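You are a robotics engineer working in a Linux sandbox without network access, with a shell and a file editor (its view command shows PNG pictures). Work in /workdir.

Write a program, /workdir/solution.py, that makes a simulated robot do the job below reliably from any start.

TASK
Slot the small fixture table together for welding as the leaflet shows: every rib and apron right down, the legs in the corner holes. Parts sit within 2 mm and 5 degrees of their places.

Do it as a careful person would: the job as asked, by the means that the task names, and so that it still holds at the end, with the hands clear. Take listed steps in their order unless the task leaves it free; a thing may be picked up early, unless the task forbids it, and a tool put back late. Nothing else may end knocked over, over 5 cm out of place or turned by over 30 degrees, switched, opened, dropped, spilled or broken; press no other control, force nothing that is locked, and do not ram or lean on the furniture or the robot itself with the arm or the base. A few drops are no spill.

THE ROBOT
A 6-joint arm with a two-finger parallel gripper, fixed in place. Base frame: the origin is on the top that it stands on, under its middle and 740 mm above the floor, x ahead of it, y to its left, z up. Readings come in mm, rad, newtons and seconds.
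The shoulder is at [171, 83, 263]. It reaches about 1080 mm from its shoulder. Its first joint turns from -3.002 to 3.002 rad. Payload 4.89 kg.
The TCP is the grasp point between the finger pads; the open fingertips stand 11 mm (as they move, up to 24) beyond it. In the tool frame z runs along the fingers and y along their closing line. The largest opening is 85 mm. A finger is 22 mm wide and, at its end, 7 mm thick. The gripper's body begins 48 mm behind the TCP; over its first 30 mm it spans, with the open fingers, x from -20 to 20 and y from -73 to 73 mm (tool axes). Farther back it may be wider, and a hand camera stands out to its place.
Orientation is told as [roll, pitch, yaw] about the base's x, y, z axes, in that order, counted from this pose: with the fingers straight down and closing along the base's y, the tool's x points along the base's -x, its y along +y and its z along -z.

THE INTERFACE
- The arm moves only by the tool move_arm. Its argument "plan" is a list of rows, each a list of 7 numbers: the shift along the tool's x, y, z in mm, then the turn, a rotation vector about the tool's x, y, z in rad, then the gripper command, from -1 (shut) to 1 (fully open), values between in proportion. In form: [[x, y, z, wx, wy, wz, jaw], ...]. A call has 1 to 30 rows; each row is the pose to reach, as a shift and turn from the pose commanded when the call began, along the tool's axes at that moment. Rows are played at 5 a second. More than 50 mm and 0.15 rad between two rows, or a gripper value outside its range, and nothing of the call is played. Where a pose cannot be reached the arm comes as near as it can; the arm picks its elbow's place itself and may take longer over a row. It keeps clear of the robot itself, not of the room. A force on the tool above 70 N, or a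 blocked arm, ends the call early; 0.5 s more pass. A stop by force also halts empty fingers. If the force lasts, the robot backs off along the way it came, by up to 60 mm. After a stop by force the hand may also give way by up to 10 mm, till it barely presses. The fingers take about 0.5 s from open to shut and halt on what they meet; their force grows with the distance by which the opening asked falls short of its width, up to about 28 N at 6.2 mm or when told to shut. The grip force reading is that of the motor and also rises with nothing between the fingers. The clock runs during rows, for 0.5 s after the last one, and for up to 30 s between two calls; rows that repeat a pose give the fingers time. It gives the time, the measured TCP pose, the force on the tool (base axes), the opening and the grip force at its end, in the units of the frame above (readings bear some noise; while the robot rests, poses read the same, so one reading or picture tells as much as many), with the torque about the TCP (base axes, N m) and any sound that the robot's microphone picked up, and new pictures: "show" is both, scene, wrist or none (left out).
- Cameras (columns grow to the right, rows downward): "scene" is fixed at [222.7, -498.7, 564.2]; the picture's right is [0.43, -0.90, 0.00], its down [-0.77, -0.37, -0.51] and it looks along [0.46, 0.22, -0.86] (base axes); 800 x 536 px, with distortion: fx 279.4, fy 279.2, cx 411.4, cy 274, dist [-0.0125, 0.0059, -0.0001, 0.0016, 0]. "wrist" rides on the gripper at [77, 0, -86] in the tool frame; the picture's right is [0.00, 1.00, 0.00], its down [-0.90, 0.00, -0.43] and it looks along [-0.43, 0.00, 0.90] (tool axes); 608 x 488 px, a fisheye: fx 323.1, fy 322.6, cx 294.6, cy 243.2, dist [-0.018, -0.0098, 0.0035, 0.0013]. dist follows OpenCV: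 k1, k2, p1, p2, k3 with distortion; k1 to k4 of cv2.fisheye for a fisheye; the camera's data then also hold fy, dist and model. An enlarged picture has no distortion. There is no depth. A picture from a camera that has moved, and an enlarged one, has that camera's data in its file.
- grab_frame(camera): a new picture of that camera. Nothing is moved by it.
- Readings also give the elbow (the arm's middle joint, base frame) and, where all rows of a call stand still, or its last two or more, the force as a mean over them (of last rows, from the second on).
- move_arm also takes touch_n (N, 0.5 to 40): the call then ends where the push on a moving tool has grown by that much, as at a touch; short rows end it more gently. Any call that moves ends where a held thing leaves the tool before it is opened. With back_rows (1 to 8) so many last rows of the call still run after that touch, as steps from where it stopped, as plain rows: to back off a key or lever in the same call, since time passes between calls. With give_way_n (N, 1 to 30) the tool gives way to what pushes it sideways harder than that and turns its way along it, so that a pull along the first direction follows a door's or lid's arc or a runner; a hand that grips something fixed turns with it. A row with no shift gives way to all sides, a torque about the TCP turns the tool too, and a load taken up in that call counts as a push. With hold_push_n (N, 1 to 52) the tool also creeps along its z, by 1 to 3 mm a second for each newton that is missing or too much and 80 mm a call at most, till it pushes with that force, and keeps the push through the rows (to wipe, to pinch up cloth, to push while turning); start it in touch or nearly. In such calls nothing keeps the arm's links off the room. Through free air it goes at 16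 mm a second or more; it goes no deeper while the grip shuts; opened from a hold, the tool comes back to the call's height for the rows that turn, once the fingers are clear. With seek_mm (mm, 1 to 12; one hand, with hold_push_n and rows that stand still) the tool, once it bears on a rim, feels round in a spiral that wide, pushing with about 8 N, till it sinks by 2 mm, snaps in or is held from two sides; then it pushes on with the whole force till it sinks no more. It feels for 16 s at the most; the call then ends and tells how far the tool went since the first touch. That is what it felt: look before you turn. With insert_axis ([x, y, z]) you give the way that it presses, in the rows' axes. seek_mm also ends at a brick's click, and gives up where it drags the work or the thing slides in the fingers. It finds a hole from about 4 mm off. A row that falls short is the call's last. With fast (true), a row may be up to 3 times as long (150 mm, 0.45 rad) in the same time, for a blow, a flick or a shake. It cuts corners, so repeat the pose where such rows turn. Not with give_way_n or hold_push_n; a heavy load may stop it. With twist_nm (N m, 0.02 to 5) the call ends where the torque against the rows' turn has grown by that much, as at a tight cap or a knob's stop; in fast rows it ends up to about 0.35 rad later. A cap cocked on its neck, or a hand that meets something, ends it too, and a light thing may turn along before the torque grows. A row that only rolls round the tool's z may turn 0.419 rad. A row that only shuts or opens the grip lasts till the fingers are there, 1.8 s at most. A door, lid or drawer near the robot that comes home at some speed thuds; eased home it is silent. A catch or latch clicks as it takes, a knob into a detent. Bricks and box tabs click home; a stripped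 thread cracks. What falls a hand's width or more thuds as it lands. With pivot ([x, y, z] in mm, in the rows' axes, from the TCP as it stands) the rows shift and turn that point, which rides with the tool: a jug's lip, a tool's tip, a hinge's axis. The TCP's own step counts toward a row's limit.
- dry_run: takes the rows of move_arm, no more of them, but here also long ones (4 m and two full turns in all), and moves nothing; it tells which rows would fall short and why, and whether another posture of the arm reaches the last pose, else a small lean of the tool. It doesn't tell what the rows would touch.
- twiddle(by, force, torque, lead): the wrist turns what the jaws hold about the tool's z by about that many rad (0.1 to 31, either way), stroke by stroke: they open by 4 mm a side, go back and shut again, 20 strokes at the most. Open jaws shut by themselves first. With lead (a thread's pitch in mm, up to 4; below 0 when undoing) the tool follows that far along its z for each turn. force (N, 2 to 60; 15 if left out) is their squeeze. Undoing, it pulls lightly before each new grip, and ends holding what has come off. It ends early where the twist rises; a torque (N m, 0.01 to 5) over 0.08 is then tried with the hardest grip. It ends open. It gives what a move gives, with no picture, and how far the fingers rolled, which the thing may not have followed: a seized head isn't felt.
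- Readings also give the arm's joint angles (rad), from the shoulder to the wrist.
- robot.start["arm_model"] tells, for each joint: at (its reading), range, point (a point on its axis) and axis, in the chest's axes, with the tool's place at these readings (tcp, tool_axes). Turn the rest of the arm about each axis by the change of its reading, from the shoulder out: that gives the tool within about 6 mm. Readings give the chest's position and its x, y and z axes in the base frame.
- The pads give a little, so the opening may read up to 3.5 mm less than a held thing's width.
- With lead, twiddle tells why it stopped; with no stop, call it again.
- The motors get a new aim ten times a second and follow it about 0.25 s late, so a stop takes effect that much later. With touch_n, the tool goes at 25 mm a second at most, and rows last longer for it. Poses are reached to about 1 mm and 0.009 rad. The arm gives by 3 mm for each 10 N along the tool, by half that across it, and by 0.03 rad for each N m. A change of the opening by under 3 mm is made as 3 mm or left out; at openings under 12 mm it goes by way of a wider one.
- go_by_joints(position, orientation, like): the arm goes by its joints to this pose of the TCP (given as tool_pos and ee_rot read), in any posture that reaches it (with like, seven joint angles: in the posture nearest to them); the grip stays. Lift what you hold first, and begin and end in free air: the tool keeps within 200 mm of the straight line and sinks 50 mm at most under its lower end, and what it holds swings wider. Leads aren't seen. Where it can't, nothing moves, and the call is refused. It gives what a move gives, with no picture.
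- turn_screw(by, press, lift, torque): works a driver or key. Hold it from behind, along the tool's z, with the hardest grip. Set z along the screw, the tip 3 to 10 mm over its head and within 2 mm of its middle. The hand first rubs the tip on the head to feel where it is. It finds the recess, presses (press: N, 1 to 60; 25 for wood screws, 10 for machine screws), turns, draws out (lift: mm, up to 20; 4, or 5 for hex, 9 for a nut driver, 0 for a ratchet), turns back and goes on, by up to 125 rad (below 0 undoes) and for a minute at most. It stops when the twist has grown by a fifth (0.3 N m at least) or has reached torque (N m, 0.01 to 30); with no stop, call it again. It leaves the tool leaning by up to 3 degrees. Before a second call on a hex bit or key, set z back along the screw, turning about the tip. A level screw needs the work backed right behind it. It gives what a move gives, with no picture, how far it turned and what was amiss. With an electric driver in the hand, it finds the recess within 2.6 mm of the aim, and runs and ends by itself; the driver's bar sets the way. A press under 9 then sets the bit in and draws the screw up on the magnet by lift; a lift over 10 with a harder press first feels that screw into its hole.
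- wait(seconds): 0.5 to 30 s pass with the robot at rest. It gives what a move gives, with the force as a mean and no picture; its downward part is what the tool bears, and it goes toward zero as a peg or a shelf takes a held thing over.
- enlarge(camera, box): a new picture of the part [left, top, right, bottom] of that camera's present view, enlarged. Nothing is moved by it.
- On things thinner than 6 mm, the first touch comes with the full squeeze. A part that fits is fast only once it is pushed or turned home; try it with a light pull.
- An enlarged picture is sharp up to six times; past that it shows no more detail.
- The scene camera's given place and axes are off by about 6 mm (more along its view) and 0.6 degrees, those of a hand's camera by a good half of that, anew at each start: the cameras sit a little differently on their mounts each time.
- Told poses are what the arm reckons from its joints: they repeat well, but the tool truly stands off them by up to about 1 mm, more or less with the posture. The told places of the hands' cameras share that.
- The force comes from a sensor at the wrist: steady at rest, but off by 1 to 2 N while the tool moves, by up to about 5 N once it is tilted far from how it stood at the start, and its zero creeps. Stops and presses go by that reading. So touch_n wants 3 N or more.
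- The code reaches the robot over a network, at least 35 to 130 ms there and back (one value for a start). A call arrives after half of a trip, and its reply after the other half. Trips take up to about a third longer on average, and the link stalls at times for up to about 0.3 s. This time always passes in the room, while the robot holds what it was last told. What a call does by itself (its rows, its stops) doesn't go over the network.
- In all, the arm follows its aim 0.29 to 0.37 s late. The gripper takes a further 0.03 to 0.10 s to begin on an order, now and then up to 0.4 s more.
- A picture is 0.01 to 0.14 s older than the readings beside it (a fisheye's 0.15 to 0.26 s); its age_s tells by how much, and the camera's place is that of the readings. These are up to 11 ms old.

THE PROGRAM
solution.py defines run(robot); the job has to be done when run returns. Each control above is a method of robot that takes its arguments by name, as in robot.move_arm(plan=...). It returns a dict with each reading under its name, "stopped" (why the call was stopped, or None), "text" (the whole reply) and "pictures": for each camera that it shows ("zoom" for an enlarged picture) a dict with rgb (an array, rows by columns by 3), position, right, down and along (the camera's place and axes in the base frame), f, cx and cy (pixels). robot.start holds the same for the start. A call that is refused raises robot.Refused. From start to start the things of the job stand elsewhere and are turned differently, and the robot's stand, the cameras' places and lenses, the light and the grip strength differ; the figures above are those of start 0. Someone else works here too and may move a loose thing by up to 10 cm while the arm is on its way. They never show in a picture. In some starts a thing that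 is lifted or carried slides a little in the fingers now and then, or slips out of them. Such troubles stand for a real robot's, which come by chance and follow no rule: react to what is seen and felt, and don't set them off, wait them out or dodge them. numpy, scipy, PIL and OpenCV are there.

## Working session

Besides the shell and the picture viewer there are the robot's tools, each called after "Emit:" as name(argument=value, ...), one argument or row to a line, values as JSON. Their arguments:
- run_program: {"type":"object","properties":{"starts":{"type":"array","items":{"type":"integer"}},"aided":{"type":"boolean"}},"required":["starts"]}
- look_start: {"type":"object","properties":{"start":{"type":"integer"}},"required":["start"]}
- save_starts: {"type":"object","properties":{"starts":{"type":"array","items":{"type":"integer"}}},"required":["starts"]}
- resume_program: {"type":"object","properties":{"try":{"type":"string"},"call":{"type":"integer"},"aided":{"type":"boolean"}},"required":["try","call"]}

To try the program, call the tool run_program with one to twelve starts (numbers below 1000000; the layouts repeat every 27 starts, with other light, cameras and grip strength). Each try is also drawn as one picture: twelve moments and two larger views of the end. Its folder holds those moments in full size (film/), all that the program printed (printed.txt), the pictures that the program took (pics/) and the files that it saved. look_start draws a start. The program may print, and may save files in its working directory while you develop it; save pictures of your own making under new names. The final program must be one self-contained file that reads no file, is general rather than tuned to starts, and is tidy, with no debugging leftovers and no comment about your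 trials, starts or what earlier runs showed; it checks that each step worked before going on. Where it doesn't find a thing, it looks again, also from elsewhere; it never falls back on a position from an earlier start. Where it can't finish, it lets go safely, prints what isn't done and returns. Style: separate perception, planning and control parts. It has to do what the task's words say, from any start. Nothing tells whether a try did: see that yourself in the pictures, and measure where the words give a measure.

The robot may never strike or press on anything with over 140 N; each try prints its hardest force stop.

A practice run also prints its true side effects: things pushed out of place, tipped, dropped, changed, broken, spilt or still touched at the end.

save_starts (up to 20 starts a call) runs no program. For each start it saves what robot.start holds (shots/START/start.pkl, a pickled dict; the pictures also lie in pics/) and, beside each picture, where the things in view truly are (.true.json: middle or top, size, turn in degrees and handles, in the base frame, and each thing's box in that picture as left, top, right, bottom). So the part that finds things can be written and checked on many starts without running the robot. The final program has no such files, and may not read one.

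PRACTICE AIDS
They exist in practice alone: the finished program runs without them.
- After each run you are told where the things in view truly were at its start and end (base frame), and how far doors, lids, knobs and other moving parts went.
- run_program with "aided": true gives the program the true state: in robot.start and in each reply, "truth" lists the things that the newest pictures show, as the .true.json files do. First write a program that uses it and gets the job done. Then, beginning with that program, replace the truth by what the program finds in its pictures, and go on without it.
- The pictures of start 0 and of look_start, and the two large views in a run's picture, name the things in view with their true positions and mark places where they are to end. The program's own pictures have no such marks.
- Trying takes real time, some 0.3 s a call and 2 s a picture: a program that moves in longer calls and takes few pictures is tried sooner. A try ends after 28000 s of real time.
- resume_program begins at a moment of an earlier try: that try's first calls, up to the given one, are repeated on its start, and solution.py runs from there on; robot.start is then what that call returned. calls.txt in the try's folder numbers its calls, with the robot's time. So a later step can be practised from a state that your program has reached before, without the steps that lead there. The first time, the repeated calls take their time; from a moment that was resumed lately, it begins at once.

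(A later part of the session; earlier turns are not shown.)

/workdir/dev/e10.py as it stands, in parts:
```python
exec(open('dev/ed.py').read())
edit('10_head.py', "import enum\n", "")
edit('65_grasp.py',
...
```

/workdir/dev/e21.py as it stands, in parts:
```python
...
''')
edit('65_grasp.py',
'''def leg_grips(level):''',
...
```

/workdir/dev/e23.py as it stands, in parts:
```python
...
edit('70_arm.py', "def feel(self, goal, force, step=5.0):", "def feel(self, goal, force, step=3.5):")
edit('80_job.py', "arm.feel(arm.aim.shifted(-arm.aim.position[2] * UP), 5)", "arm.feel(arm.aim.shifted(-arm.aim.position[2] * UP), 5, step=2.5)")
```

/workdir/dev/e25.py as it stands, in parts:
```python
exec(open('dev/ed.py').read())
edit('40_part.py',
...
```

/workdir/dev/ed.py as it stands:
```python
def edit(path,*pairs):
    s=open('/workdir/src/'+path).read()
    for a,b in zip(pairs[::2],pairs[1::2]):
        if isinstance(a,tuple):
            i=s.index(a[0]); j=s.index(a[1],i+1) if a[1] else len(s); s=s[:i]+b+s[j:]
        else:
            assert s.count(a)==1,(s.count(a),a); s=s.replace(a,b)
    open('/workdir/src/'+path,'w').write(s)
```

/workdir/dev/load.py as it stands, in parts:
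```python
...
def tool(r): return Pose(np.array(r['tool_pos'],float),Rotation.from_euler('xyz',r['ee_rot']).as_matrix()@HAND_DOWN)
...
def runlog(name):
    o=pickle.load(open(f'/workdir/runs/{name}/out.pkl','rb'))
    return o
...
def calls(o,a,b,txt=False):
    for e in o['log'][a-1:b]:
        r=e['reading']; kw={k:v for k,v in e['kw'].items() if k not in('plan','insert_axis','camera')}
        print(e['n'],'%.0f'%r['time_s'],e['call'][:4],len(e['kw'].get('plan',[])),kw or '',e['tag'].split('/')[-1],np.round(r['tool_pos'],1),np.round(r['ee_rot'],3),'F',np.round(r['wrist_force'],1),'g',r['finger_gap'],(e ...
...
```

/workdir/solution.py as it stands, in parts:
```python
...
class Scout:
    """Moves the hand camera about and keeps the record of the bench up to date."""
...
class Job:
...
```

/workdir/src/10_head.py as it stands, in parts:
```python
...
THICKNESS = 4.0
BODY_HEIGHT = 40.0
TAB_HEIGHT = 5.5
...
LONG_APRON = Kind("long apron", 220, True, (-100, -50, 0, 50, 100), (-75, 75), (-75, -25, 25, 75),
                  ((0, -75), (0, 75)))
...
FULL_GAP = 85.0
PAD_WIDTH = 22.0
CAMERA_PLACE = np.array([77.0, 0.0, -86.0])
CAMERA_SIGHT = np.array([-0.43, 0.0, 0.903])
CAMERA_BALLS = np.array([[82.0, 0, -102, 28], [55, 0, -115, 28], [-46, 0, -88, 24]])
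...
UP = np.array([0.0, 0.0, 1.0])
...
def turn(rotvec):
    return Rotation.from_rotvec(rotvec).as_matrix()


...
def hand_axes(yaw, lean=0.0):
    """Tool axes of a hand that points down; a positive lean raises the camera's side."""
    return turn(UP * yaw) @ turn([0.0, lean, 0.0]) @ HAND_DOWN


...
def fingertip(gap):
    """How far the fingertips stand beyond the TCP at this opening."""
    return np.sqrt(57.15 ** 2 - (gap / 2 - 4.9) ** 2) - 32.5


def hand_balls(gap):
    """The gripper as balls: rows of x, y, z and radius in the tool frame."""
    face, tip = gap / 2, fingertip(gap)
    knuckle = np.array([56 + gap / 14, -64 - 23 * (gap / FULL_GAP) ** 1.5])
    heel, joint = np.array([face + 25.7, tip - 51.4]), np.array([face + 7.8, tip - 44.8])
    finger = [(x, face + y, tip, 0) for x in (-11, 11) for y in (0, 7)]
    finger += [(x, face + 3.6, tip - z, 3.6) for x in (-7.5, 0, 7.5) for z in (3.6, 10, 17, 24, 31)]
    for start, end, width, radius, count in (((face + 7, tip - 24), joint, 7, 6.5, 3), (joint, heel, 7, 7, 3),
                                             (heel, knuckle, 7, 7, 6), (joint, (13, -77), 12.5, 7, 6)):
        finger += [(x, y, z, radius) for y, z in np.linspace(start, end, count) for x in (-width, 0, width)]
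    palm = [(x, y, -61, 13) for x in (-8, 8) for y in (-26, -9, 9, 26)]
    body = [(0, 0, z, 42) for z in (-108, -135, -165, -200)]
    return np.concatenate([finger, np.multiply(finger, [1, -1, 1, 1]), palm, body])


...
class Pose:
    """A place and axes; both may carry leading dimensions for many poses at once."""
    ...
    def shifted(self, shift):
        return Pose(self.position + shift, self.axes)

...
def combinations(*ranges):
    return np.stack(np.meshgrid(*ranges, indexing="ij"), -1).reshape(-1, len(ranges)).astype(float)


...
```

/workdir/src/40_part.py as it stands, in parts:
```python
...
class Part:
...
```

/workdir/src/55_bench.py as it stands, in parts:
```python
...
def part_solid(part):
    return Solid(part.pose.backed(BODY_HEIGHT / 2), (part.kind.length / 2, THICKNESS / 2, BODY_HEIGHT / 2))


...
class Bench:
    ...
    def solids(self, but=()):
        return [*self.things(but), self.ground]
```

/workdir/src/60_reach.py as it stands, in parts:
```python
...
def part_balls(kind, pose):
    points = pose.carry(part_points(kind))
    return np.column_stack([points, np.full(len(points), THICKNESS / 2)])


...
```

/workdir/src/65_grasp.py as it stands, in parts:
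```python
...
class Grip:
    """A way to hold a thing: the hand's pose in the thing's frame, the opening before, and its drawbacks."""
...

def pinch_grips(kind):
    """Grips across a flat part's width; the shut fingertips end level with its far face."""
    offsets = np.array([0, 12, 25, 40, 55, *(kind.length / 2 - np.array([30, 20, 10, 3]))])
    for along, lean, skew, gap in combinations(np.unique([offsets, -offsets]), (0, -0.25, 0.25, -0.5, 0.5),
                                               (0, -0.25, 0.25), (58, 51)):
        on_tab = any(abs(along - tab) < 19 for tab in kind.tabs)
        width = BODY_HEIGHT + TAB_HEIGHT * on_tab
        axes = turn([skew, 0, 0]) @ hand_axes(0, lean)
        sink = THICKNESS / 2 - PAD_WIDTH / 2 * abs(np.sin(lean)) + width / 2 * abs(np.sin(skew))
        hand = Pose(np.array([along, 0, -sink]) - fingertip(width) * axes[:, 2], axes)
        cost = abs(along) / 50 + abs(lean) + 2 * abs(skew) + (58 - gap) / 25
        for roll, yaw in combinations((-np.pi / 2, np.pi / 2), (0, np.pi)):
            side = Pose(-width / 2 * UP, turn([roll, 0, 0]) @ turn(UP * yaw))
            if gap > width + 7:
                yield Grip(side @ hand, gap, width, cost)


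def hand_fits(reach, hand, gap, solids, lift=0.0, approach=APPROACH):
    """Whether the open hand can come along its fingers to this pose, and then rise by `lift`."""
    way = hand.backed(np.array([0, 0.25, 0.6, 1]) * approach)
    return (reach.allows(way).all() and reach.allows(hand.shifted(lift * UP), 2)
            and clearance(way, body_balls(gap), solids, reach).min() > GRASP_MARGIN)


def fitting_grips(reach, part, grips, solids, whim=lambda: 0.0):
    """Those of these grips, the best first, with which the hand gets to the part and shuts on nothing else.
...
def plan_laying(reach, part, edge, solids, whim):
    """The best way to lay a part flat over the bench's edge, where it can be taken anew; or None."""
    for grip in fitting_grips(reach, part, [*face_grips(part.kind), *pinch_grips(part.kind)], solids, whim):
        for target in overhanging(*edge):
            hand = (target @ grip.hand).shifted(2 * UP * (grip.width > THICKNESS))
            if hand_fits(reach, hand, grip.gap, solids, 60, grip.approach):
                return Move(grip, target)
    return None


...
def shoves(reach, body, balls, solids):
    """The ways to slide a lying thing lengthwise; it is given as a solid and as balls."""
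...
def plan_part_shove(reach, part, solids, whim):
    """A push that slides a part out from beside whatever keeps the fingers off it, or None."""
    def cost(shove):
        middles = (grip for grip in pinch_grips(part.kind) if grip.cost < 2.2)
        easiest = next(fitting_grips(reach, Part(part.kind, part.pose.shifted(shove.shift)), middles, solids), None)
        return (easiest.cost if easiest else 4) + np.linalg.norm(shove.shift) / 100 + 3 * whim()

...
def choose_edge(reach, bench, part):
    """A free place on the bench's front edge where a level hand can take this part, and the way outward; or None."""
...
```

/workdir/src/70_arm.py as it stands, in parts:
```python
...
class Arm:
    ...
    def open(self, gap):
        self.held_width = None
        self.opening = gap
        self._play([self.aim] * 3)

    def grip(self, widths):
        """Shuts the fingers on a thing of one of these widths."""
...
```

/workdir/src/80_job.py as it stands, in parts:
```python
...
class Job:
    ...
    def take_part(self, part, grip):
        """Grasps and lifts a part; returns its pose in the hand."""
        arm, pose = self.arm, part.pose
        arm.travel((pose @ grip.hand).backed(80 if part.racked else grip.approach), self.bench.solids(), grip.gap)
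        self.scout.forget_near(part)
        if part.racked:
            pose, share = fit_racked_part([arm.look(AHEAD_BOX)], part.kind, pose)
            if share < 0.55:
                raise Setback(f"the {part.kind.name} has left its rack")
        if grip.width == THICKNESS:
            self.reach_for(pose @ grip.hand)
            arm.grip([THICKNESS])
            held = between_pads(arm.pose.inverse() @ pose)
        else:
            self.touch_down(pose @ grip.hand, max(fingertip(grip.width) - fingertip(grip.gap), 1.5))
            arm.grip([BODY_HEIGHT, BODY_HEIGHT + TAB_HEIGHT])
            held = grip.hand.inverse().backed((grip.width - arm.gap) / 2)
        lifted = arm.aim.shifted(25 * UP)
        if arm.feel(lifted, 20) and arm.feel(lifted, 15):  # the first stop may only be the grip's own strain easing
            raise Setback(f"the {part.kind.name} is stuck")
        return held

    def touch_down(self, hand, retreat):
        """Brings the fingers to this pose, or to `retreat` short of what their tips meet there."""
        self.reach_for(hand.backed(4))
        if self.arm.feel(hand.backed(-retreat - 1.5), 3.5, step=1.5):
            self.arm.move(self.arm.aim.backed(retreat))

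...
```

```bash
cd /workdir; cat src/60_reach.py
```

```text
# ======================================================================================
# Planning: what the arm reaches and what the hand keeps clear of
# ======================================================================================

TRAVEL_MARGIN = 16.0
BODY_RADIUS = 278.0  # the wrist keeps this far from the first joint's axis
HAND_RADIUS = 220.0  # and the hand this far
PEDESTAL_RADIUS, PEDESTAL_HEIGHT = 320.0, 175.0  # the forearm's end keeps outside or above this
MAST_BEARING = -1.8  # turned farther than this, the arm meets the robot's mast


def pivoted(pose, pivot, twist):
    return Pose(pivot + turn(twist) @ (pose.position - pivot), turn(twist) @ pose.axes)


class Reach:
    """Closed-form kinematics of the arm, in the posture with the elbow up."""

    def __init__(self, start):
        model, chest = start["arm_model"], np.array(start["chest position"], float)
        points, axes = np.array(model["point"]) + chest, np.array(model["axis"])
        in_plane = points - np.outer(points @ axes[1], axes[1])
        self.shoulder = np.array([*points[0, :2], points[1, 2]])
        self.upper_arm, self.forearm = np.linalg.norm(in_plane[[3, 4]] - in_plane[[1, 3]], axis=1)
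        self.side_offset = (points[5] - self.shoulder) @ axes[1]
        self.wrist_length = abs((points[6] - points[5]) @ axes[5])
        self.hand_length = (np.array(model["tcp"]) + chest - points[5]) @ axes[6]

    def wrist(self, position, pointing):
        """The wrist's last joint centre, the axis that leads to it, and the arm's sideways axis."""
        centre = position - self.hand_length * pointing
        x, y, _ = np.moveaxis(centre - self.shoulder, -1, 0)
        bearing = np.arctan2(y, x) - np.arcsin(self.side_offset / np.maximum(np.hypot(x, y), self.side_offset))
        side = np.stack([-np.sin(bearing), np.cos(bearing), 0 * bearing], -1)
        return centre, unit(np.cross(pointing, side)), side

    def bearing(self, place):
        return np.arctan2(*(place - self.shoulder)[1::-1])

    def radius(self, place):
        return np.linalg.norm((place - self.shoulder)[..., :2], axis=-1)

    def roll(self, pose):
        """The angle of the last joint."""
        link = self.wrist(pose.position, pose.axes[..., 2])[1]
        return np.arctan2((pose.axes[..., 1] * link).sum(-1), -(pose.axes[..., 0] * link).sum(-1))

    def rolled(self, position, pointing, roll):
        link = self.wrist(position, pointing)[1]
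        x = -np.cos(roll)[..., None] * link - np.sin(roll)[..., None] * np.cross(pointing, link)
        return Pose(position, axes_of(x, pointing))

    def allows(self, pose, spare=6.0):
        centre, link, side = self.wrist(pose.position, pose.axes[..., 2])
        first = centre - self.wrist_length * link - self.side_offset * side
        stretch = np.linalg.norm(first - self.shoulder, axis=-1)
        sideways = np.abs((pose.axes[..., 2] * side).sum(-1))
        return ((stretch < self.upper_arm + self.forearm - spare) & (stretch > 170 + spare)
                & (self.radius(centre) > BODY_RADIUS + spare) & (self.radius(pose.position) > HAND_RADIUS + spare)
                & ((self.radius(first) > PEDESTAL_RADIUS + spare) | (first[..., 2] > PEDESTAL_HEIGHT + spare))
                & (np.arctan2(-side[..., 0], side[..., 1]) > MAST_BEARING)
                & (sideways < 0.93 - spare / 200) & (np.abs(self.roll(pose)) < 3.0 - spare / 60))

    def arm_balls(self, pose):
        """Centres of balls of ARM_RADIUS that cover the wrist and the forearm."""
        centre, link, side = self.wrist(pose.position, pose.axes[..., 2])
        second = centre - self.wrist_length * link
        first = second - self.side_offset * side
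        stretch = np.linalg.norm(first - self.shoulder, axis=-1, keepdims=True)
        outward = (first - self.shoulder) / stretch
        out = (stretch ** 2 + self.upper_arm ** 2 - self.forearm ** 2) / (2 * stretch)
        up = np.sqrt(np.maximum(self.upper_arm ** 2 - out ** 2, 0))
        elbow = self.shoulder + out * outward + up * np.cross(outward, side)
        forearm = [first + share * (elbow - first) for share in np.linspace(0, 1, 10)]
        return np.stack([centre, second, *(first + share * self.side_offset * side for share in (0.35, 0.7, -0.15)),
                         *forearm], -2)

    def swung(self, pose, angle):
        """This pose, swung about the first joint's axis."""
        return pivoted(pose, self.shoulder, angle * UP)

    def way_from_mast(self, pose):
        """Poses that tip the hand up by the wrist alone and then swing the arm clear of the mast, if need be."""
        centre, link, side = self.wrist(pose.position, pose.axes[:, 2])
        swing, tip = MAST_BEARING + 0.2 - np.arctan2(-side[0], side[1]), 0.75 - tilt_of(-pose.axes[:, 2])
        shares = (0.25, 0.5, 0.75, 1) if swing > 0.05 else ()
        tipped = [pivoted(pose, centre - self.wrist_length * link, -share * tip * side) for share in shares]
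        return tipped + [self.swung(tipped[-1], share * swing) for share in shares]

    def line(self, start, goal, shares):
        """Poses on the straight way between two poses that keeps the last joint within its range."""
        def blend(a, b):
            return a + np.multiply.outer(shares, b - a)

        return self.rolled(blend(start.position, goal.position), unit(blend(start.axes[:, 2], goal.axes[:, 2])),
                           blend(self.roll(start), self.roll(goal)))

    def arc(self, start, goal, count):
        """Poses between two poses by which the wrist swings round the first joint's axis."""
        ends = []
        for pose in (start, goal):
            centre = pose.position - self.hand_length * pose.axes[:, 2]
            unswung = np.array([centre - self.shoulder, pose.axes[:, 2]]) @ turn(self.bearing(centre) * UP)
            ends.append([self.bearing(centre), self.roll(pose), *unswung.ravel()])
        for bearing, roll, *unswung in np.linspace(*ends, count + 2)[1:-1]:
            centre, pointing = np.reshape(unswung, (2, 3)) @ turn(-bearing * UP)
            yield self.rolled(self.shoulder + centre + self.hand_length * unit(pointing), unit(pointing), roll)


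def leg_balls(leg):
    depths = np.linspace(LEG_RADIUS, LEG_LENGTH - LEG_RADIUS, 6)
    return np.column_stack([leg.carry(np.outer(depths, -UP)), np.full(6, LEG_RADIUS + 2)])


def part_balls(kind, pose):
    points = pose.carry(part_points(kind))
    return np.column_stack([points, np.full(len(points), THICKNESS / 2)])


def clearance(hands, balls, solids, reach=None):
    """The least distance from these balls of the tool frame (and the arm) to the solids, for each pose."""
    centres, radii = hands.carry(balls[:, :3]), balls[:, 3]
    if reach is not None:
        arm = reach.arm_balls(hands)
        centres = np.concatenate([centres, arm], -2)
        radii = np.concatenate([radii, np.full(arm.shape[-2], ARM_RADIUS)])
    tracks = centres.reshape(-1, len(radii), 3)
    low, high = tracks.min(0), tracks.max(0)
    spread = np.linalg.norm(high - low, axis=-1) / 2 + radii
    least = np.full(centres.shape[:-2], 50.0)
    for solid in solids:
        close = solid.distance((low + high) / 2) - spread < 50
        if close.any():
            least = np.minimum(least, (solid.distance(centres[..., close, :]) - radii[close]).min(-1))
    return least


def raised(reach, pose, height):
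    """This pose lifted to at least `height`, and leant outward as far as the arm then needs."""
    position = pose.position + max(height - pose.position[2], 0) * UP
    easy = 0.6 * heading(reach.bearing(position)) - 0.8 * UP
    leant = (reach.rolled(position, unit((1 - share) * pose.axes[:, 2] + share * easy), reach.roll(pose))
             for share in np.linspace(0, 1, 11))
    return next((lifted for lifted in leant if reach.allows(lifted, 2)), Pose(position, pose.axes))


def plan_travel(reach, start, goal, balls, solids):
    """The corners of the lowest level way from over start to over goal that passes clear of everything; or None."""
    best, most = None, -np.inf
    for height in np.arange(min(start.position[2], goal.position[2]), 400, 10.0):
        first, last = raised(reach, start, height), raised(reach, goal, height)
        for between in ((), reach.arc(first, last, 7)):
            corners = [first, *between, last]
            way = stations(reach, corners, 32)
            allowed = reach.allows(way, 1)
            if allowed[np.argmax(allowed):].all():
                room = clearance(way, balls, solids, reach).min()
                if room > TRAVEL_MARGIN:
                    return corners
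                if room > most + 1:
                    best, most = corners, room
                break
    return best


def stations(reach, corners, count):
    """About so many poses along the way through these corners."""
    shares = np.linspace(0, 1, count // (len(corners) - 1) + 1)[1:]
    lines = [reach.line(start, goal, shares) for start, goal in zip(corners, corners[1:])]
    return Pose(np.concatenate([[corners[0].position], *(line.position for line in lines)]),
                np.concatenate([[corners[0].axes], *(line.axes for line in lines)]))


def lowered(reach, corners, level, balls, solids):
    """The way through these corners, let down towards this level wherever there is room."""
    way = stations(reach, corners, 16)
    dips = np.arange(0, corners[0].position[2] - level + 1, 5.0)
    clear = [reach.allows(lower, 1) & (clearance(lower, balls, solids, reach) > TRAVEL_MARGIN)
             for lower in (way.shifted(-dip * UP) for dip in dips)]
    depths = dips[np.maximum(np.cumprod(clear, 0).sum(0) - 1, 0)]
    return way.shifted(-np.outer(ndimage.minimum_filter1d(depths, 3), UP))


def viewpoints(reach, solids, target, distance, yaws, leans):
    """The reachable and clear hand poses, by these leans and then yaws, that have `target` mid-picture."""
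    axes = np.array([hand_axes(yaw, lean) for lean in leans for yaw in yaws])
    hands = Pose(target - axes @ (CAMERA_PLACE + distance * CAMERA_SIGHT), axes)
    clear = clearance(hands, body_balls(FULL_GAP), solids, reach) > TRAVEL_MARGIN + 2
    return hands[clear & reach.allows(hands) & (reach.radius(hands.position) > HAND_RADIUS + 25)]


def in_sight(hand, points):
    """Which of these points the camera sees past the fingers."""
    rays = unit(hand.inverse().carry(points) - CAMERA_PLACE)
    return (rays[:, 0] > -0.55 * rays[:, 2]) & (rays @ CAMERA_SIGHT > 0.76)


def spread_viewpoints(reach, solids, target, distance, count, start):
    """Hand poses that look down on `target` from well-spread sides, in a handy order."""
    hands = viewpoints(reach, solids, target, distance, np.radians(np.arange(0, 360, 15)),
                       (0.1, -0.05, -0.2, -0.35, -0.5, 0.75, 0.9))
    if not len(hands.position):
        return []
    sights, rolls = hands.swing([CAMERA_SIGHT])[:, 0], reach.roll(hands)
    cost = (np.abs(tilt_of(-sights) - 0.42) + 0.3 * tilt_of(-hands.axes[..., 2])
            + 0.06 * np.abs(rolls - reach.roll(start)))
    chosen = []
    for _ in range(count):
        apart = np.linalg.norm(sights[:, None] - sights[chosen], axis=-1).min(1, initial=0.62)
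        chosen.append(int(np.argmin(cost - 2 * apart)))
    chosen.sort(key=lambda i: rolls[i], reverse=reach.roll(start) > rolls[chosen].mean())
    return [hands[i] for i in chosen]
```

```bash
cd /workdir; cp -r src dev/src_034; cat > dev/e26.py <<'E'
exec(open('dev/ed.py').read())
edit('65_grasp.py',
'''def pinch_grips(kind):
    """Grips across a flat part's width; the shut fingertips end level with its far face."""
    offsets = np.array([0, 12, 25, 40, 55, *(kind.length / 2 - np.array([30, 20, 10, 3]))])
    for along, lean, skew, gap in combinations(np.unique([offsets, -offsets]), (0, -0.25, 0.25, -0.5, 0.5),
                                               (0, -0.25, 0.25), (58, 51)):
        on_tab = any(abs(along - tab) < 19 for tab in kind.tabs)
        width = BODY_HEIGHT + TAB_HEIGHT * on_tab
        axes = turn([skew, 0, 0]) @ hand_axes(0, lean)
        sink = THICKNESS / 2 - PAD_WIDTH / 2 * abs(np.sin(lean)) + width / 2 * abs(np.sin(skew))
        hand = Pose(np.array([along, 0, -sink]) - fingertip(width) * axes[:, 2], axes)
        cost = abs(along) / 50 + abs(lean) + 2 * abs(skew) + (58 - gap) / 25
        for roll, yaw in combinations((-np.pi / 2, np.pi / 2), (0, np.pi)):
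            side = Pose(-width / 2 * UP, turn([roll, 0, 0]) @ turn(UP * yaw))
            if gap > width + 7:
                yield Grip(side @ hand, gap, width, cost)
''',
'''def pinch_grips(part):
    """Grips across a lying part's width; the shut fingertips end about level with its far face.

    Where the part leans on something, the hand may be skewed back towards the vertical.
    """
    kind = part.kind
    offsets = np.array([0, 12, 25, 40, 55, *(kind.length / 2 - np.array([30, 20, 10, 3]))])
    for roll, yaw in combinations((-np.pi / 2, np.pi / 2), (0, np.pi)):
        side = turn([roll, 0, 0]) @ turn(UP * yaw)
        slope = np.clip(np.arcsin(part.pose.axes[2] @ side[:, 1]), -0.3, 0.3)
        skews = np.unique([-0.25, 0.25, *np.round(-slope * np.linspace(0, 1, 5) / 0.025) * 0.025])
        for along, lean, skew, gap in combinations(np.unique([offsets, -offsets]), (0, -0.25, 0.25, -0.5, 0.5),
                                                   skews, (58, 51)):
            width = BODY_HEIGHT + TAB_HEIGHT * any(abs(along - tab) < 19 for tab in kind.tabs)
            axes = turn([skew, 0, 0]) @ hand_axes(0, lean)
            sink = (THICKNESS / 2 - PAD_WIDTH / 2 * abs(np.sin(lean)) + width / 2 * abs(np.sin(skew))
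                    - min(FINGER_THICKNESS * abs(slope + skew), 1.2))
            hand = Pose(np.array([along, 0, -sink]) - fingertip(width) * axes[:, 2], axes)
            cost = abs(along) / 50 + abs(lean) + 2 * abs(skew) + (58 - gap) / 25
            if gap > width + 7:
                yield Grip(Pose(-width / 2 * UP, side) @ hand, gap, width, cost)
''',
'''*pinch_grips(part.kind)], solids, whim)''','''*pinch_grips(part)], solids, whim)''',
'''    def cost(shove):
        middles = (grip for grip in pinch_grips(part.kind) if grip.cost < 2.2)
        easiest''','''    middles = [grip for grip in pinch_grips(part) if grip.cost < 2.2]

    def cost(shove):
        easiest''')
edit('10_head.py','PAD_WIDTH = 22.0\n','PAD_WIDTH = 22.0\nFINGER_THICKNESS = 7.0\n',
'for x in (-11, 11) for y in (0, 7)]','for x in (-11, 11) for y in (0, FINGER_THICKNESS)]')
E
python dev/e26.py
cat > dev/t61.py <<'E'
exec(open('dev/load.py').read())
R,B,part=pickle.load(open('dev/w418.pkl','rb'))
part.kind=LONG_APRON
sol=B.solids(but=[part])
def desc(P,g):
    if not g: return None
    h=P.pose@g.hand
    return (round(g.cost,2),g.gap,g.width,np.round(h.position),round(h.axes[2,1],3))
t=time.time()
for g in itertools.islice(fitting_grips(R,part,pinch_grips(part),sol),4): print(desc(part,g))
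edge=choose_edge(R,B,part); m=plan_laying(R,part,edge,sol,lambda:0); print('lay',m and (desc(part,m.grip),m.target.position),time.time()-t)
for s in shoves(R,part_solid(part),part_balls(part.kind,part.pose),sol):
    P=Part(part.kind,part.pose.shifted(s.shift))
    print(np.round(s.shift),desc(P,next(fitting_grips(R,P,pinch_grips(P),sol),None)))
E
python dev/t61.py
```

```text
(np.float64(0.1), np.float64(58.0), 40.0, array([ 430., -473.,   26.]), np.float64(-0.147))
(np.float64(0.1), np.float64(58.0), 40.0, array([ 430., -473.,   26.]), np.float64(0.147))
(np.float64(0.2), np.float64(58.0), 40.0, array([ 428., -473.,   25.]), np.float64(-0.097))
(np.float64(0.2), np.float64(58.0), 40.0, array([ 428., -473.,   25.]), np.float64(0.097))
lay ((np.float64(0.1), np.float64(58.0), 40.0, array([ 430., -473.,   26.]), np.float64(-0.147)), array([ 561.7118, -214.7653,    2.    ])) 0.5980243682861328
[  0. -20.   0.] (np.float64(0.1), np.float64(58.0), 40.0, array([ 430., -493.,   26.]), np.float64(-0.147))
[  0. -35.   0.] (np.float64(0.1), np.float64(58.0), 40.0, array([ 430., -508.,   26.]), np.float64(-0.147))
[  0. -55.   0.] (np.float64(0.1), np.float64(58.0), 40.0, array([ 430., -528.,   26.]), np.float64(-0.147))
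[  0. -80.   0.] (np.float64(0.1), np.float64(58.0), 40.0, array([ 430., -553.,   26.]), np.float64(-0.147))
[   0. -110.    0.] (np.float64(0.1), np.float64(58.0), 40.0, array([ 430., -583.,   26.]), np.float64(-0.147))
[-0. 20. -0.] (np.float64(0.1), np.float64(58.0), 40.0, array([ 430., -453.,   26.]), np.float64(-0.147))
[-0. 35. -0.] (np.float64(0.1), np.float64(58.0), 40.0, array([ 430., -438.,   26.]), np.float64(-0.147))
[-0. 55. -0.] (np.float64(0.1), np.float64(58.0), 40.0, array([ 430., -418.,   26.]), np.float64(-0.147))
```

```bash
cd /workdir; cat > dev/e27.py <<'E'
exec(open('dev/ed.py').read())
edit('80_job.py',
'''            self.touch_down(pose @ grip.hand, max(fingertip(grip.width) - fingertip(grip.gap), 1.5))
''','''            self.touch_down(pose @ grip.hand, max(closing_drop(pose @ grip.hand, grip), 1.5))
''')
edit('65_grasp.py',
'''def hand_fits(''','''def closing_drop(hand, grip):
    """How far the lower fingertip sinks while the hand shuts from this pose."""
    return fingertip(grip.width) - fingertip(grip.gap) - (grip.gap - grip.width) / 2 * abs(hand.axes[2, 1])


def hand_fits(''')
E
python dev/e27.py; cat dev/main.py; cat dev/drop.py; sed -n 222,232p runs/034_start418/calls.txt | cut -c1-200; ls runs | tail -30 | tr '\n' ' '
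```

```text
# ---- development harness ----
import pickle, traceback, time, sys
np.set_printoptions(precision=2, suppress=True, linewidth=200)
TR = open('trace.txt', 'w')
def stack():
    f, names = sys._getframe(2), []
    while f:
        if isinstance(f.f_locals.get('self'), (Job, Scout)) and f.f_code.co_name[0] != '<': names.append(f.f_code.co_name)
        f = f.f_back
    return '/'.join(n for n in names[::-1] if n not in ('carry_out', 'attempt', 'advance'))
class Rec:
    def __init__(s, robot): s.r = robot; s.start = robot.start; s.Refused = robot.Refused; s.log = []; s.last = robot.start; s.extra = {}; s.hook = None
    def __getattr__(s, name):
        def call(**kw):
            tag = stack()
            if s.hook: kw = s.hook(name, kw, tag) or kw
            r = getattr(s.r, name)(**kw)
            if 'tool_pos' in r: s.last = r
            e = {k: v for k, v in r.items() if k != 'pictures'}
            e['pictures'] = {k: {**p, 'rgb': cv2.imencode('.png', np.asarray(p['rgb']))[1]} for k, p in (r.get('pictures') or {}).items()}
            e.update(call=name, kw=kw, tag=tag, n=len(s.log) + 1, reading={k: v for k, v in s.last.items() if k not in ('pictures', 'truth', 'arm_model')})
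            s.log.append(e)
            if r.get('stopped') and 'touch_n' not in kw and 'seek_mm' not in kw: say('STOP', tag, r['stopped'])
            if 'seek_mm' in kw: say('SEEK', tag, r['stopped'])
            return r
        return call
    def save(s): pickle.dump({'log': s.log, 'arm_model': s.start.get('arm_model'), **s.extra}, open('out.pkl', 'wb'))
def say(*a): print('%4d %5.0f' % (len(REC.log), REC.last['time_s']), *a, file=TR, flush=True)
def short(x):
    if isinstance(x, Pose): return 'P%s' % np.round(x.position, 1)
    if isinstance(x, float): return '%.2f' % x
    if isinstance(x, Move): return 'Move(cost %.2f w%.0f %s)' % (x.grip.cost, x.grip.width, short(x.target))
    if isinstance(x, Shove): return 'Shove(%s %s)' % (short(x.hand), x.shift)
    if isinstance(x, Grip): return 'Grip(%s z%s)' % (short(x.hand), x.hand.axes[:, 2])
    if isinstance(x, (tuple, list)): return '(' + ', '.join(map(short, x)) + ')'
    return str(x)[:70]
def traced(owner, name, fmt=lambda a, r: short(r)):
    f = owner[name] if isinstance(owner, dict) else getattr(owner, name)
    def g(*a, **k):
        t0 = time.process_time(); r = f(*a, **k); say(name, fmt(a, r), '[%.1fs]' % (time.process_time() - t0)); return r
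    owner.__setitem__(name, g) if isinstance(owner, dict) else setattr(owner, name, g)
def delta(a, b):
    d = a.inverse() @ b; return 'd%s r%s' % (d.position, (rotvec(d.axes) * 1000).round())
G = globals()
for n in ('calibrate', 'find_stray_part', 'plan_seating', 'plan_laying', 'plan_leg_shove', 'plan_parking', 'choose_edge', 'fit_bench_edge', 'plan_press', 'plan_part_shove'): traced(G, n)
for n in ('fit_held_part', 'fit_seated_part', 'fit_racked_part'): traced(G, n, lambda a, r: '%s %s %.2f' % (a[1].name, delta(a[2], r[0]), r[1]))
traced(G, 'fit_held_leg', lambda a, r: short(r.position - a[2].position))
traced(G, 'surest_leg', lambda a, r: '%s -> %s %s' % (short(a[1]), short(r), r and r.axes[:, 2]))
traced(G, "surest_among_ribs", lambda a, r: "%d %s %s" % (len(a[1]), short(r), r and r.axes[:, 2]))
traced(G, 'fit_set_leg', lambda a, r: short(r and r.position - a[1].position))
_fl = find_legs
def find_legs(*a):
    r = _fl(*a)
    if len(a) < 3: say('find_legs', short(r))
    return r
traced(Job, 'lower'); traced(G, 'find_leaflet', lambda a, r: short([x.pose for x in r]))
_let_go = Job.let_go
def let_go(self): say('SETBACK', sys.exc_info()[1], self.arm.pose.position); _let_go(self)
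Job.let_go = let_go
def run(robot):
    global REC
    REC = Rec(robot); job = Job(REC)
    if 'make_hook' in G: REC.hook = make_hook(job)
    try:
        job.carry_out(); job.finish()
    except Exception: traceback.print_exc(limit=-4, file=sys.stdout)
    REC.extra.update(mount=job.arm.mount, plate=job.bench and (job.bench.plate.centre, job.bench.plate.yaw)); REC.save(); say('END')

DROP = dict(part=0.08, leg=0.55, most=3)
def make_hook(job):
    rng = np.random.default_rng(int(abs(REC.start['pictures']['scene']['position'][0]) * 1000) + SEED); state = dict(n=0, armed=False)
    def hook(name, kw, tag):
        if name != 'move_arm': return
        last = tag.split('/')[-1]
        if last in ('take_part', 'take_leg'):
            state['armed'] = rng.random() < DROP[last[5:]]
        elif last in ('slot_in', 'bring_leg') and state['armed'] and state['n'] < DROP['most'] and len(kw['plan']) > 6:
            state['armed'] = False; state['n'] += 1
            plan = kw['plan']; k = int(rng.integers(1, min(len(plan) - 2, 22))); wide = 2 * (job.arm.gap + 7) / 85 - 1
            rest = (plan[k:k + 3] + [plan[-1]] * 3)[:3]
            say('DROP', tag, k, len(plan))
            return dict(kw, plan=plan[:k] + [r[:6] + [wide] for r in rest + rest[-1:]] + [rest[-1]] * 4)
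    return hook
SEED = 0
222 573.7 s move_arm
223 573.8 s enlarge
224 578.7 s move_arm
225 578.7 s enlarge
226 583.7 s move_arm
227 583.7 s enlarge
228 591.2 s move_arm
229 591.3 s enlarge
230 598.1 s move_arm
231 600.6 s move_arm
232 600.6 s enlarge
030_start1099 030_start204 031_start300 031_start302 031_start303 031_start306 031_start312 031_start325 032_start300 032_start325 033_start340 033_start341 033_start342 033_start343 033_start344 033_start346 033_start347 033_start350 034_start405 034_start407 034_start409 034_start412 034_start413 034_start415 034_start416 034_start417 034_start418 034_start419 034_start426 034_start429 
```

```bash
cd /workdir; cat > dev/short.py <<'E'

_open = Job.open_steps
Job.open_steps = lambda self: [s for s in _open(self) if s[0] is not None and s[0].lengthwise]
_sl = Scout.search_legs
Scout.search_legs = lambda self: None
E
cat src/*.py dev/main.py dev/short.py > solution.py; python -c "import ast;ast.parse(open('solution.py').read())"
```

```text
(no output)
```

Emit:
resume_program(
  try="034_start418",
  call=231,
)

```text
start 418: the program ran to its end; ended at 1633 s after 334 calls; force stops 1, the hardest at 70 N; side effects: table leg on the floor; picture: runs/035_start418/film.png
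truly, at the start (base frame, mm): long rib middle [354.0, -810.0, 27.0], turned 90.0 degrees; long apron middle [318.0, -810.0, 27.0], turned 90.0 degrees; long apron middle [282.0, -810.0, 27.0], turned 90.0 degrees; long rib middle [246.0, -810.0, 27.0], turned 90.0 degrees; cross rib middle [330.0, -282.0, 27.0], turned -180.0 degrees; end apron middle [330.0, -246.0, 27.0], turned -180.0 degrees; cross rib middle [330.0, -210.0, 27.0], turned -180.0 degrees; cross rib middle [330.0, -174.0, 27.0], turned -180.0 degrees; end apron middle [330.0, -138.0, 27.0], turned -180.0 degrees; table leg middle [499.0, -902.0, 41.0], turned -30.0 degrees; table leg middle [521.0, -760.0, 41.0], turned 168.0 degrees; table leg middle [472.0, -805.0, 41.0], turned -79.0 degrees; table leg middle [384.0, -660.0, 41.0], turned -81.0 degrees; fixture table leaflet middle [96.0, -424.0, 133.0], turned 79.0 degrees
truly, at the end (base frame, mm): long rib middle [358.0, -500.0, 23.0], turned 90.0 degrees; long apron middle [473.0, -446.0, 2.0], turned 93.0 degrees; long apron middle [282.0, -810.0, 27.0], turned 90.0 degrees; long rib middle [327.0, -501.0, 8.0], turned 90.0 degrees; cross rib middle [330.0, -282.0, 27.0], turned -180.0 degrees; end apron middle [330.0, -246.0, 27.0], turned -180.0 degrees; cross rib middle [330.0, -210.0, 27.0], turned -180.0 degrees; cross rib middle [330.0, -174.0, 27.0], turned -180.0 degrees; end apron middle [330.0, -138.0, 27.0], turned -180.0 degrees; table leg middle [499.0, -902.0, 41.0], turned -30.0 degrees; table leg middle [521.0, -760.0, 41.0], turned 168.0 degrees; table leg middle [472.0, -805.0, 41.0], turned -79.0 degrees; table leg middle [664.0, -685.0, -727.0], turned 127.0 degrees
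Setback: the arm was stopped.
Setback: the fingers did not close on the thing.
Setback: no part that is wanted lies where it can be grasped.
Setback: no part that is wanted lies where it can be grasped.
Setback: a stray thing does not slide.
Setback: no part that is wanted lies where it can be grasped.
Setback: no part that is wanted lies where it can be grasped.
Setback: no part that is wanted lies where it can be grasped.
Not done: long rib at (0, -25), long rib at (0, 25), long apron at (0, -75), long apron at (0, 75).
```

```bash
cd /workdir; cp dev/solution_034.py solution.py; cut -c1-210 runs/035_start418/trace.txt | head -70
```

```text
  17   638 find_leaflet (P[ 121.4 -429.6  132.5]) [1.3s]
  26   665 calibrate ([-0.27 -0.38 -0.42 -0.   -0.   -0.  ], Plate(centre=array([ 329.94, -501.37,    6.  ]), yaw=np.float64(1.5734, 0.57) [0.2s]
  29   676 fit_racked_part long rib d[-4.32 -4.41  0.01] r[  1.   0. -17.] 0.07 [0.1s]
  29   676 fit_racked_part long rib d[7.18 0.97 0.06] r[2. 0. 5.] 0.13 [0.1s]
  29   676 fit_racked_part long rib d[0.17 3.7  0.01] r[ 1. -0.  5.] 0.64 [0.1s]
  29   676 fit_racked_part long rib d[ 4.55 -0.    0.03] r[-1. -1.  2.] 0.29 [0.0s]
  32   685 fit_racked_part long rib d[-1.46  3.92 -0.11] r[ 6. -0. -3.] 0.26 [0.1s]
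  32   685 fit_racked_part long rib d[-6.78  4.    0.1 ] r[2. 1. 1.] 0.28 [0.0s]
  32   685 fit_racked_part long rib d[-0.45 -0.51 -0.66] r[ 4.  8. 11.] 0.78 [0.1s]
  32   685 fit_racked_part long rib d[-4.34 -0.83  0.12] r[-0. -0.  4.] 0.30 [0.1s]
  34   690 fit_racked_part cross rib d[-0.33  1.18 -0.27] r[-2. -1.  0.] 0.85 [0.1s]
  34   690 fit_racked_part cross rib d[-0.09  1.09 -0.07] r[3. 0. 2.] 0.88 [0.0s]
  34   690 fit_racked_part cross rib d[-0.12  1.09 -0.04] r[3. 1. 3.] 0.86 [0.0s]
  34   690 fit_racked_part cross rib d[-0.21  1.01  0.09] r[ 3. -1.  1.] 0.86 [0.0s]
  34   690 fit_racked_part cross rib d[-0.21  0.78  0.14] r[-21.  -1.   2.] 0.95 [0.0s]
  34   690 find_legs ((P[ 473.3 -806.3   82.5], 0.71), (P[ 499.9 -902.4   83.9], 0.66), (P[ 179.9 -236.2   18.1], 0.65), (P[ 521.4 -761.    81.7], 0.65), (P[ 144.3 -168.1   81.2], 0.60), (P[ 181.4 -317.    79.5
  38   706 surest_leg P[ 473.3 -806.3   82.5] -> P[ 472.1 -806.1   82.7] [0. 0. 1.] [0.9s]
  42   717 surest_leg P[ 499.9 -902.4   83.9] -> P[ 499.1 -902.6   81.9] [0. 0. 1.] [0.9s]
  46   729 surest_leg P[ 179.9 -236.2   18.1] -> None None [0.9s]
  50   740 surest_leg P[ 521.4 -761.    81.7] -> P[ 520.5 -761.4   82.8] [0. 0. 1.] [0.9s]
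  55   754 surest_leg P[ 144.3 -168.1   81.2] -> None None [0.8s]
  59   766 surest_leg P[ 181.4 -317.    79.5] -> None None [0.9s]
  63   776 surest_leg P[ 402.5 -574.5   12.5] -> None None [1.0s]
  71   796 find_stray_part (P[ 446.3 -472.9    1.8], 0.84) [2.6s]
  71   796 find_stray_part (P[ 446.4 -472.9    1.8], 0.93) [3.5s]
  77   818 find_stray_part (P[ 446.5 -473.3    1.6], 0.90) [2.7s]
  77   818 find_stray_part (P[ 446.5 -473.3    1.6], 0.97) [3.4s]
  83   838 find_stray_part (P[ 446.3 -472.9    1.6], 0.85) [2.9s]
  83   838 find_stray_part (P[ 446.3 -472.9    1.6], 0.93) [3.9s]
  89   857 find_stray_part (P[ 305.1 -501.7   46. ], 0.87) [2.9s]
  89   857 find_stray_part (P[ 305.1 -501.8   46. ], 0.81) [3.7s]
  95   878 find_stray_part (P[ 305.  -501.7   45.7], 0.80) [2.9s]
  95   878 plan_seating Move(cost 0.00 w4 P[ 354.9 -501.3   46. ]) [0.1s]
 102   897 fit_held_part long rib d[0.57 0.78 0.01] r[-0. -2. -1.] 0.91 [0.4s]
 103   899 STOP advance_part/seat_part/slot_in stopped in row 4: the force on the tool passed its limit at 70 N (the readings are from after the stop); the commanded pose is now the measured one
 103   899 SETBACK the arm was stopped [ 356.5 -508.8   69.7]
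 115   928 find_stray_part (P[ 349.4 -502.3    8.3], 0.76) [3.1s]
 115   928 plan_seating None [0.6s]
 115   928 choose_edge ([ 547.19 -214.81    0.  ], [1. 0. 0.]) [0.1s]
 117   936 fit_bench_edge ([ 549.57 -214.8     0.  ], [1. 0. 0.]) [0.0s]
 117   936 plan_laying Move(cost 0.45 w40 P[ 524.1 -214.9    2. ]) [0.3s]
 124   954 SETBACK the fingers did not close on the thing [ 429.5 -480.1   31.3]
 134   980 find_stray_part (P[ 495.4 -445.9    1.7], 0.98) [4.5s]
 140   999 find_stray_part (P[ 495.5 -445.9    1.6], 0.97) [4.0s]
 146  1018 find_stray_part (P[ 361.8 -501.5   45.7], 0.82) [4.2s]
 152  1037 find_stray_part (P[ 361.7 -501.2   45.7], 0.73) [4.7s]
 152  1037 plan_seating None [0.6s]
 152  1037 choose_edge ([ 547.13 -190.81    0.  ], [1. 0. 0.]) [0.1s]
 154  1048 fit_bench_edge ([ 549.29 -190.8     0.  ], [1. 0. 0.]) [0.0s]
 154  1048 plan_laying None [2.1s]
 154  1048 choose_edge ([ 547.13 -190.81    0.  ], [1. 0. 0.]) [0.1s]
 156  1052 fit_bench_edge ([ 549.32 -190.8     0.  ], [1. 0. 0.]) [0.0s]
 156  1052 plan_laying None [3.2s]
 156  1052 plan_part_shove None [0.1s]
 156  1052 plan_part_shove None [0.9s]
 156  1052 SETBACK no part that is wanted lies where it can be grasped [ 550.8 -191.1  153.2]
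 165  1081 find_stray_part (P[ 349.5 -502.3    8. ], 0.91) [3.3s]
 165  1081 find_stray_part (P[ 349.5 -502.3    8. ], 0.76) [4.1s]
 171  1103 find_stray_part (P[ 359.9 -501.6   40. ], 0.54) [4.5s]
 177  1122 find_stray_part (P[ 365.2 -502.2   53.8], 0.34) [4.5s]
 183  1138 find_stray_part (P[ 361.8 -501.5   46.3], 0.79) [3.9s]
 189  1158 find_stray_part (P[ 361.8 -501.3   44.6], 0.52) [4.6s]
 189  1158 plan_part_shove None [0.1s]
 189  1158 plan_part_shove None [0.9s]
 189  1158 choose_edge ([ 547.13 -190.81    0.  ], [1. 0. 0.]) [0.1s]
 191  1168 fit_bench_edge ([ 549.39 -190.8     0.  ], [1. 0. 0.]) [0.0s]
 191  1168 plan_laying None [1.8s]
 191  1168 choose_edge ([ 547.13 -190.81    0.  ], [1. 0. 0.]) [0.1s]
 193  1171 fit_bench_edge ([ 549.39 -190.8     0.  ], [1. 0. 0.]) [0.0s]
 193  1171 plan_laying None [3.3s]
```

View /workdir/runs/035_start418/film.png

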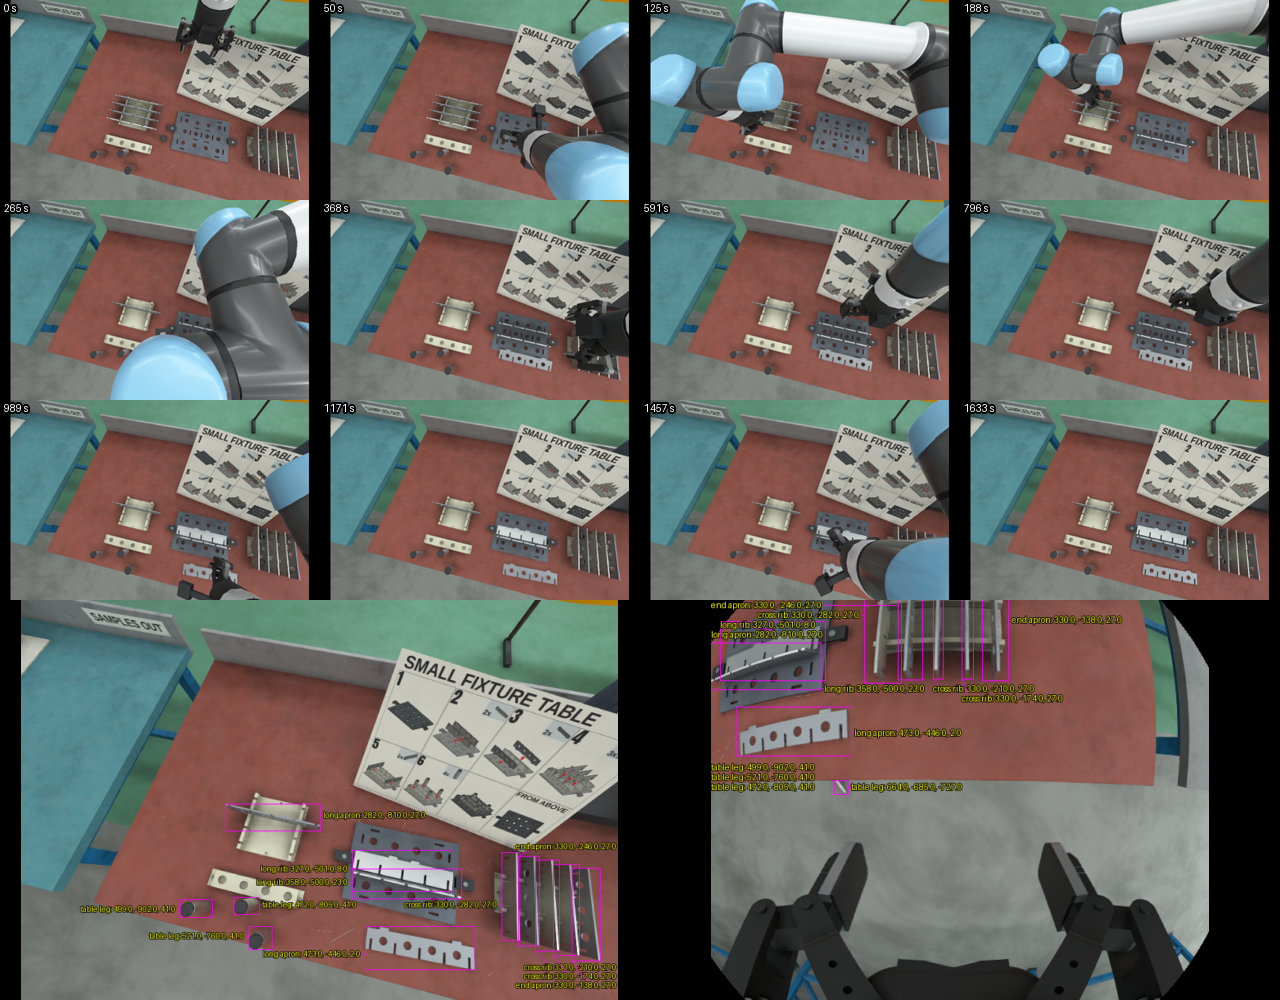

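```bash
cd /workdir; cat > dev/t62.py <<'E'
exec(open('dev/load.py').read())
o=runlog('035_start418'); calls(o,118,126)
for e in o['log'][117:126]:
    if e['call']=='move_arm': print(e['n'],np.round(e['kw']['plan'][-1],2),tool(e['reading']).axes[2].round(3), e['reading'].get('finger_force'), e['text'][:0])
E
python dev/t62.py
```

```text
118 942 move 21  take_part [ 433.3 -489.9   70. ] [-0.105  0.244 -1.597] F [ 0.2  0.9 -1.3] g 58.4   
119 943 move 2  reach_for [ 433.3 -489.8   70.1] [-0.105  0.244 -1.595] F [ 0.3  1.  -1.3] g 58.4   
120 947 move 19 {'touch_n': 5} reach_for [ 429.1 -480.    30.8] [-0.105  0.244 -1.595] F [ 0.2  0.3 -0.8] g 58.4   
121 949 move 8 {'touch_n': 3.5} touch_down [ 428.8 -479.2   29. ] [-0.103  0.244 -1.595] F [ 0.1  0.6 -0.1] g 58.4 stopped in row 6: the force on the tool changed by  
122 950 move 2  touch_down [ 429.2 -480.2   30.9] [-0.105  0.244 -1.595] F [ 0.3  0.7 -0.8] g 58.4   
123 952 move 4  take_part [ 429.2 -480.2   30.9] [-0.105  0.244 -1.595] F [ 0.3  0.6 -1.1] g 0.0   
124 954 move 3  take_part [ 429.5 -480.1   31.3] [-0.103  0.244 -1.595] F [ 0.8  0.8 -1.2] g 57.6   
125 958 move 21 {'touch_n': 15} let_go [ 433.7 -490.8   74.2] [-0.103  0.244 -1.595] F [ 0.6  0.7 -1.7] g 57.6   
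126 964 move 26  look_from [ 466.9 -820.6  288.4] [-0.002  0.441  2.757] F [-1.1 -0.8  1.1] g 57.6   
118 [  93.66 -274.74  109.07   -0.31    0.08    1.54    0.36] [ 0.242 -0.102 -0.965] 0.1 
119 [ 0.    0.    0.   -0.   -0.   -0.    0.36] [ 0.242 -0.102 -0.965] 0.0 
120 [-0.   -0.   41.   -0.    0.    0.    0.36] [ 0.242 -0.102 -0.965] 0.0 
121 [-0.   -0.    7.91  0.    0.   -0.    0.36] [ 0.242 -0.1   -0.965] 0.1 
122 [ 0.    0.   -2.41 -0.    0.    0.    0.36] [ 0.242 -0.102 -0.965] 0.0 
123 [ 0.  0.  0.  0.  0.  0. -1.] [ 0.242 -0.102 -0.965] 27.1 
124 [0.   0.   0.   0.   0.   0.   0.36] [ 0.242 -0.1   -0.965] 0.0 
125 [  0.     0.   -45.     0.     0.     0.     0.36] [ 0.242 -0.1   -0.965] 0.0 
126 [-267.11   12.05 -290.52   -0.72    0.23    1.82    0.36] [ 0.427 -0.002 -0.904] 0.0 
```

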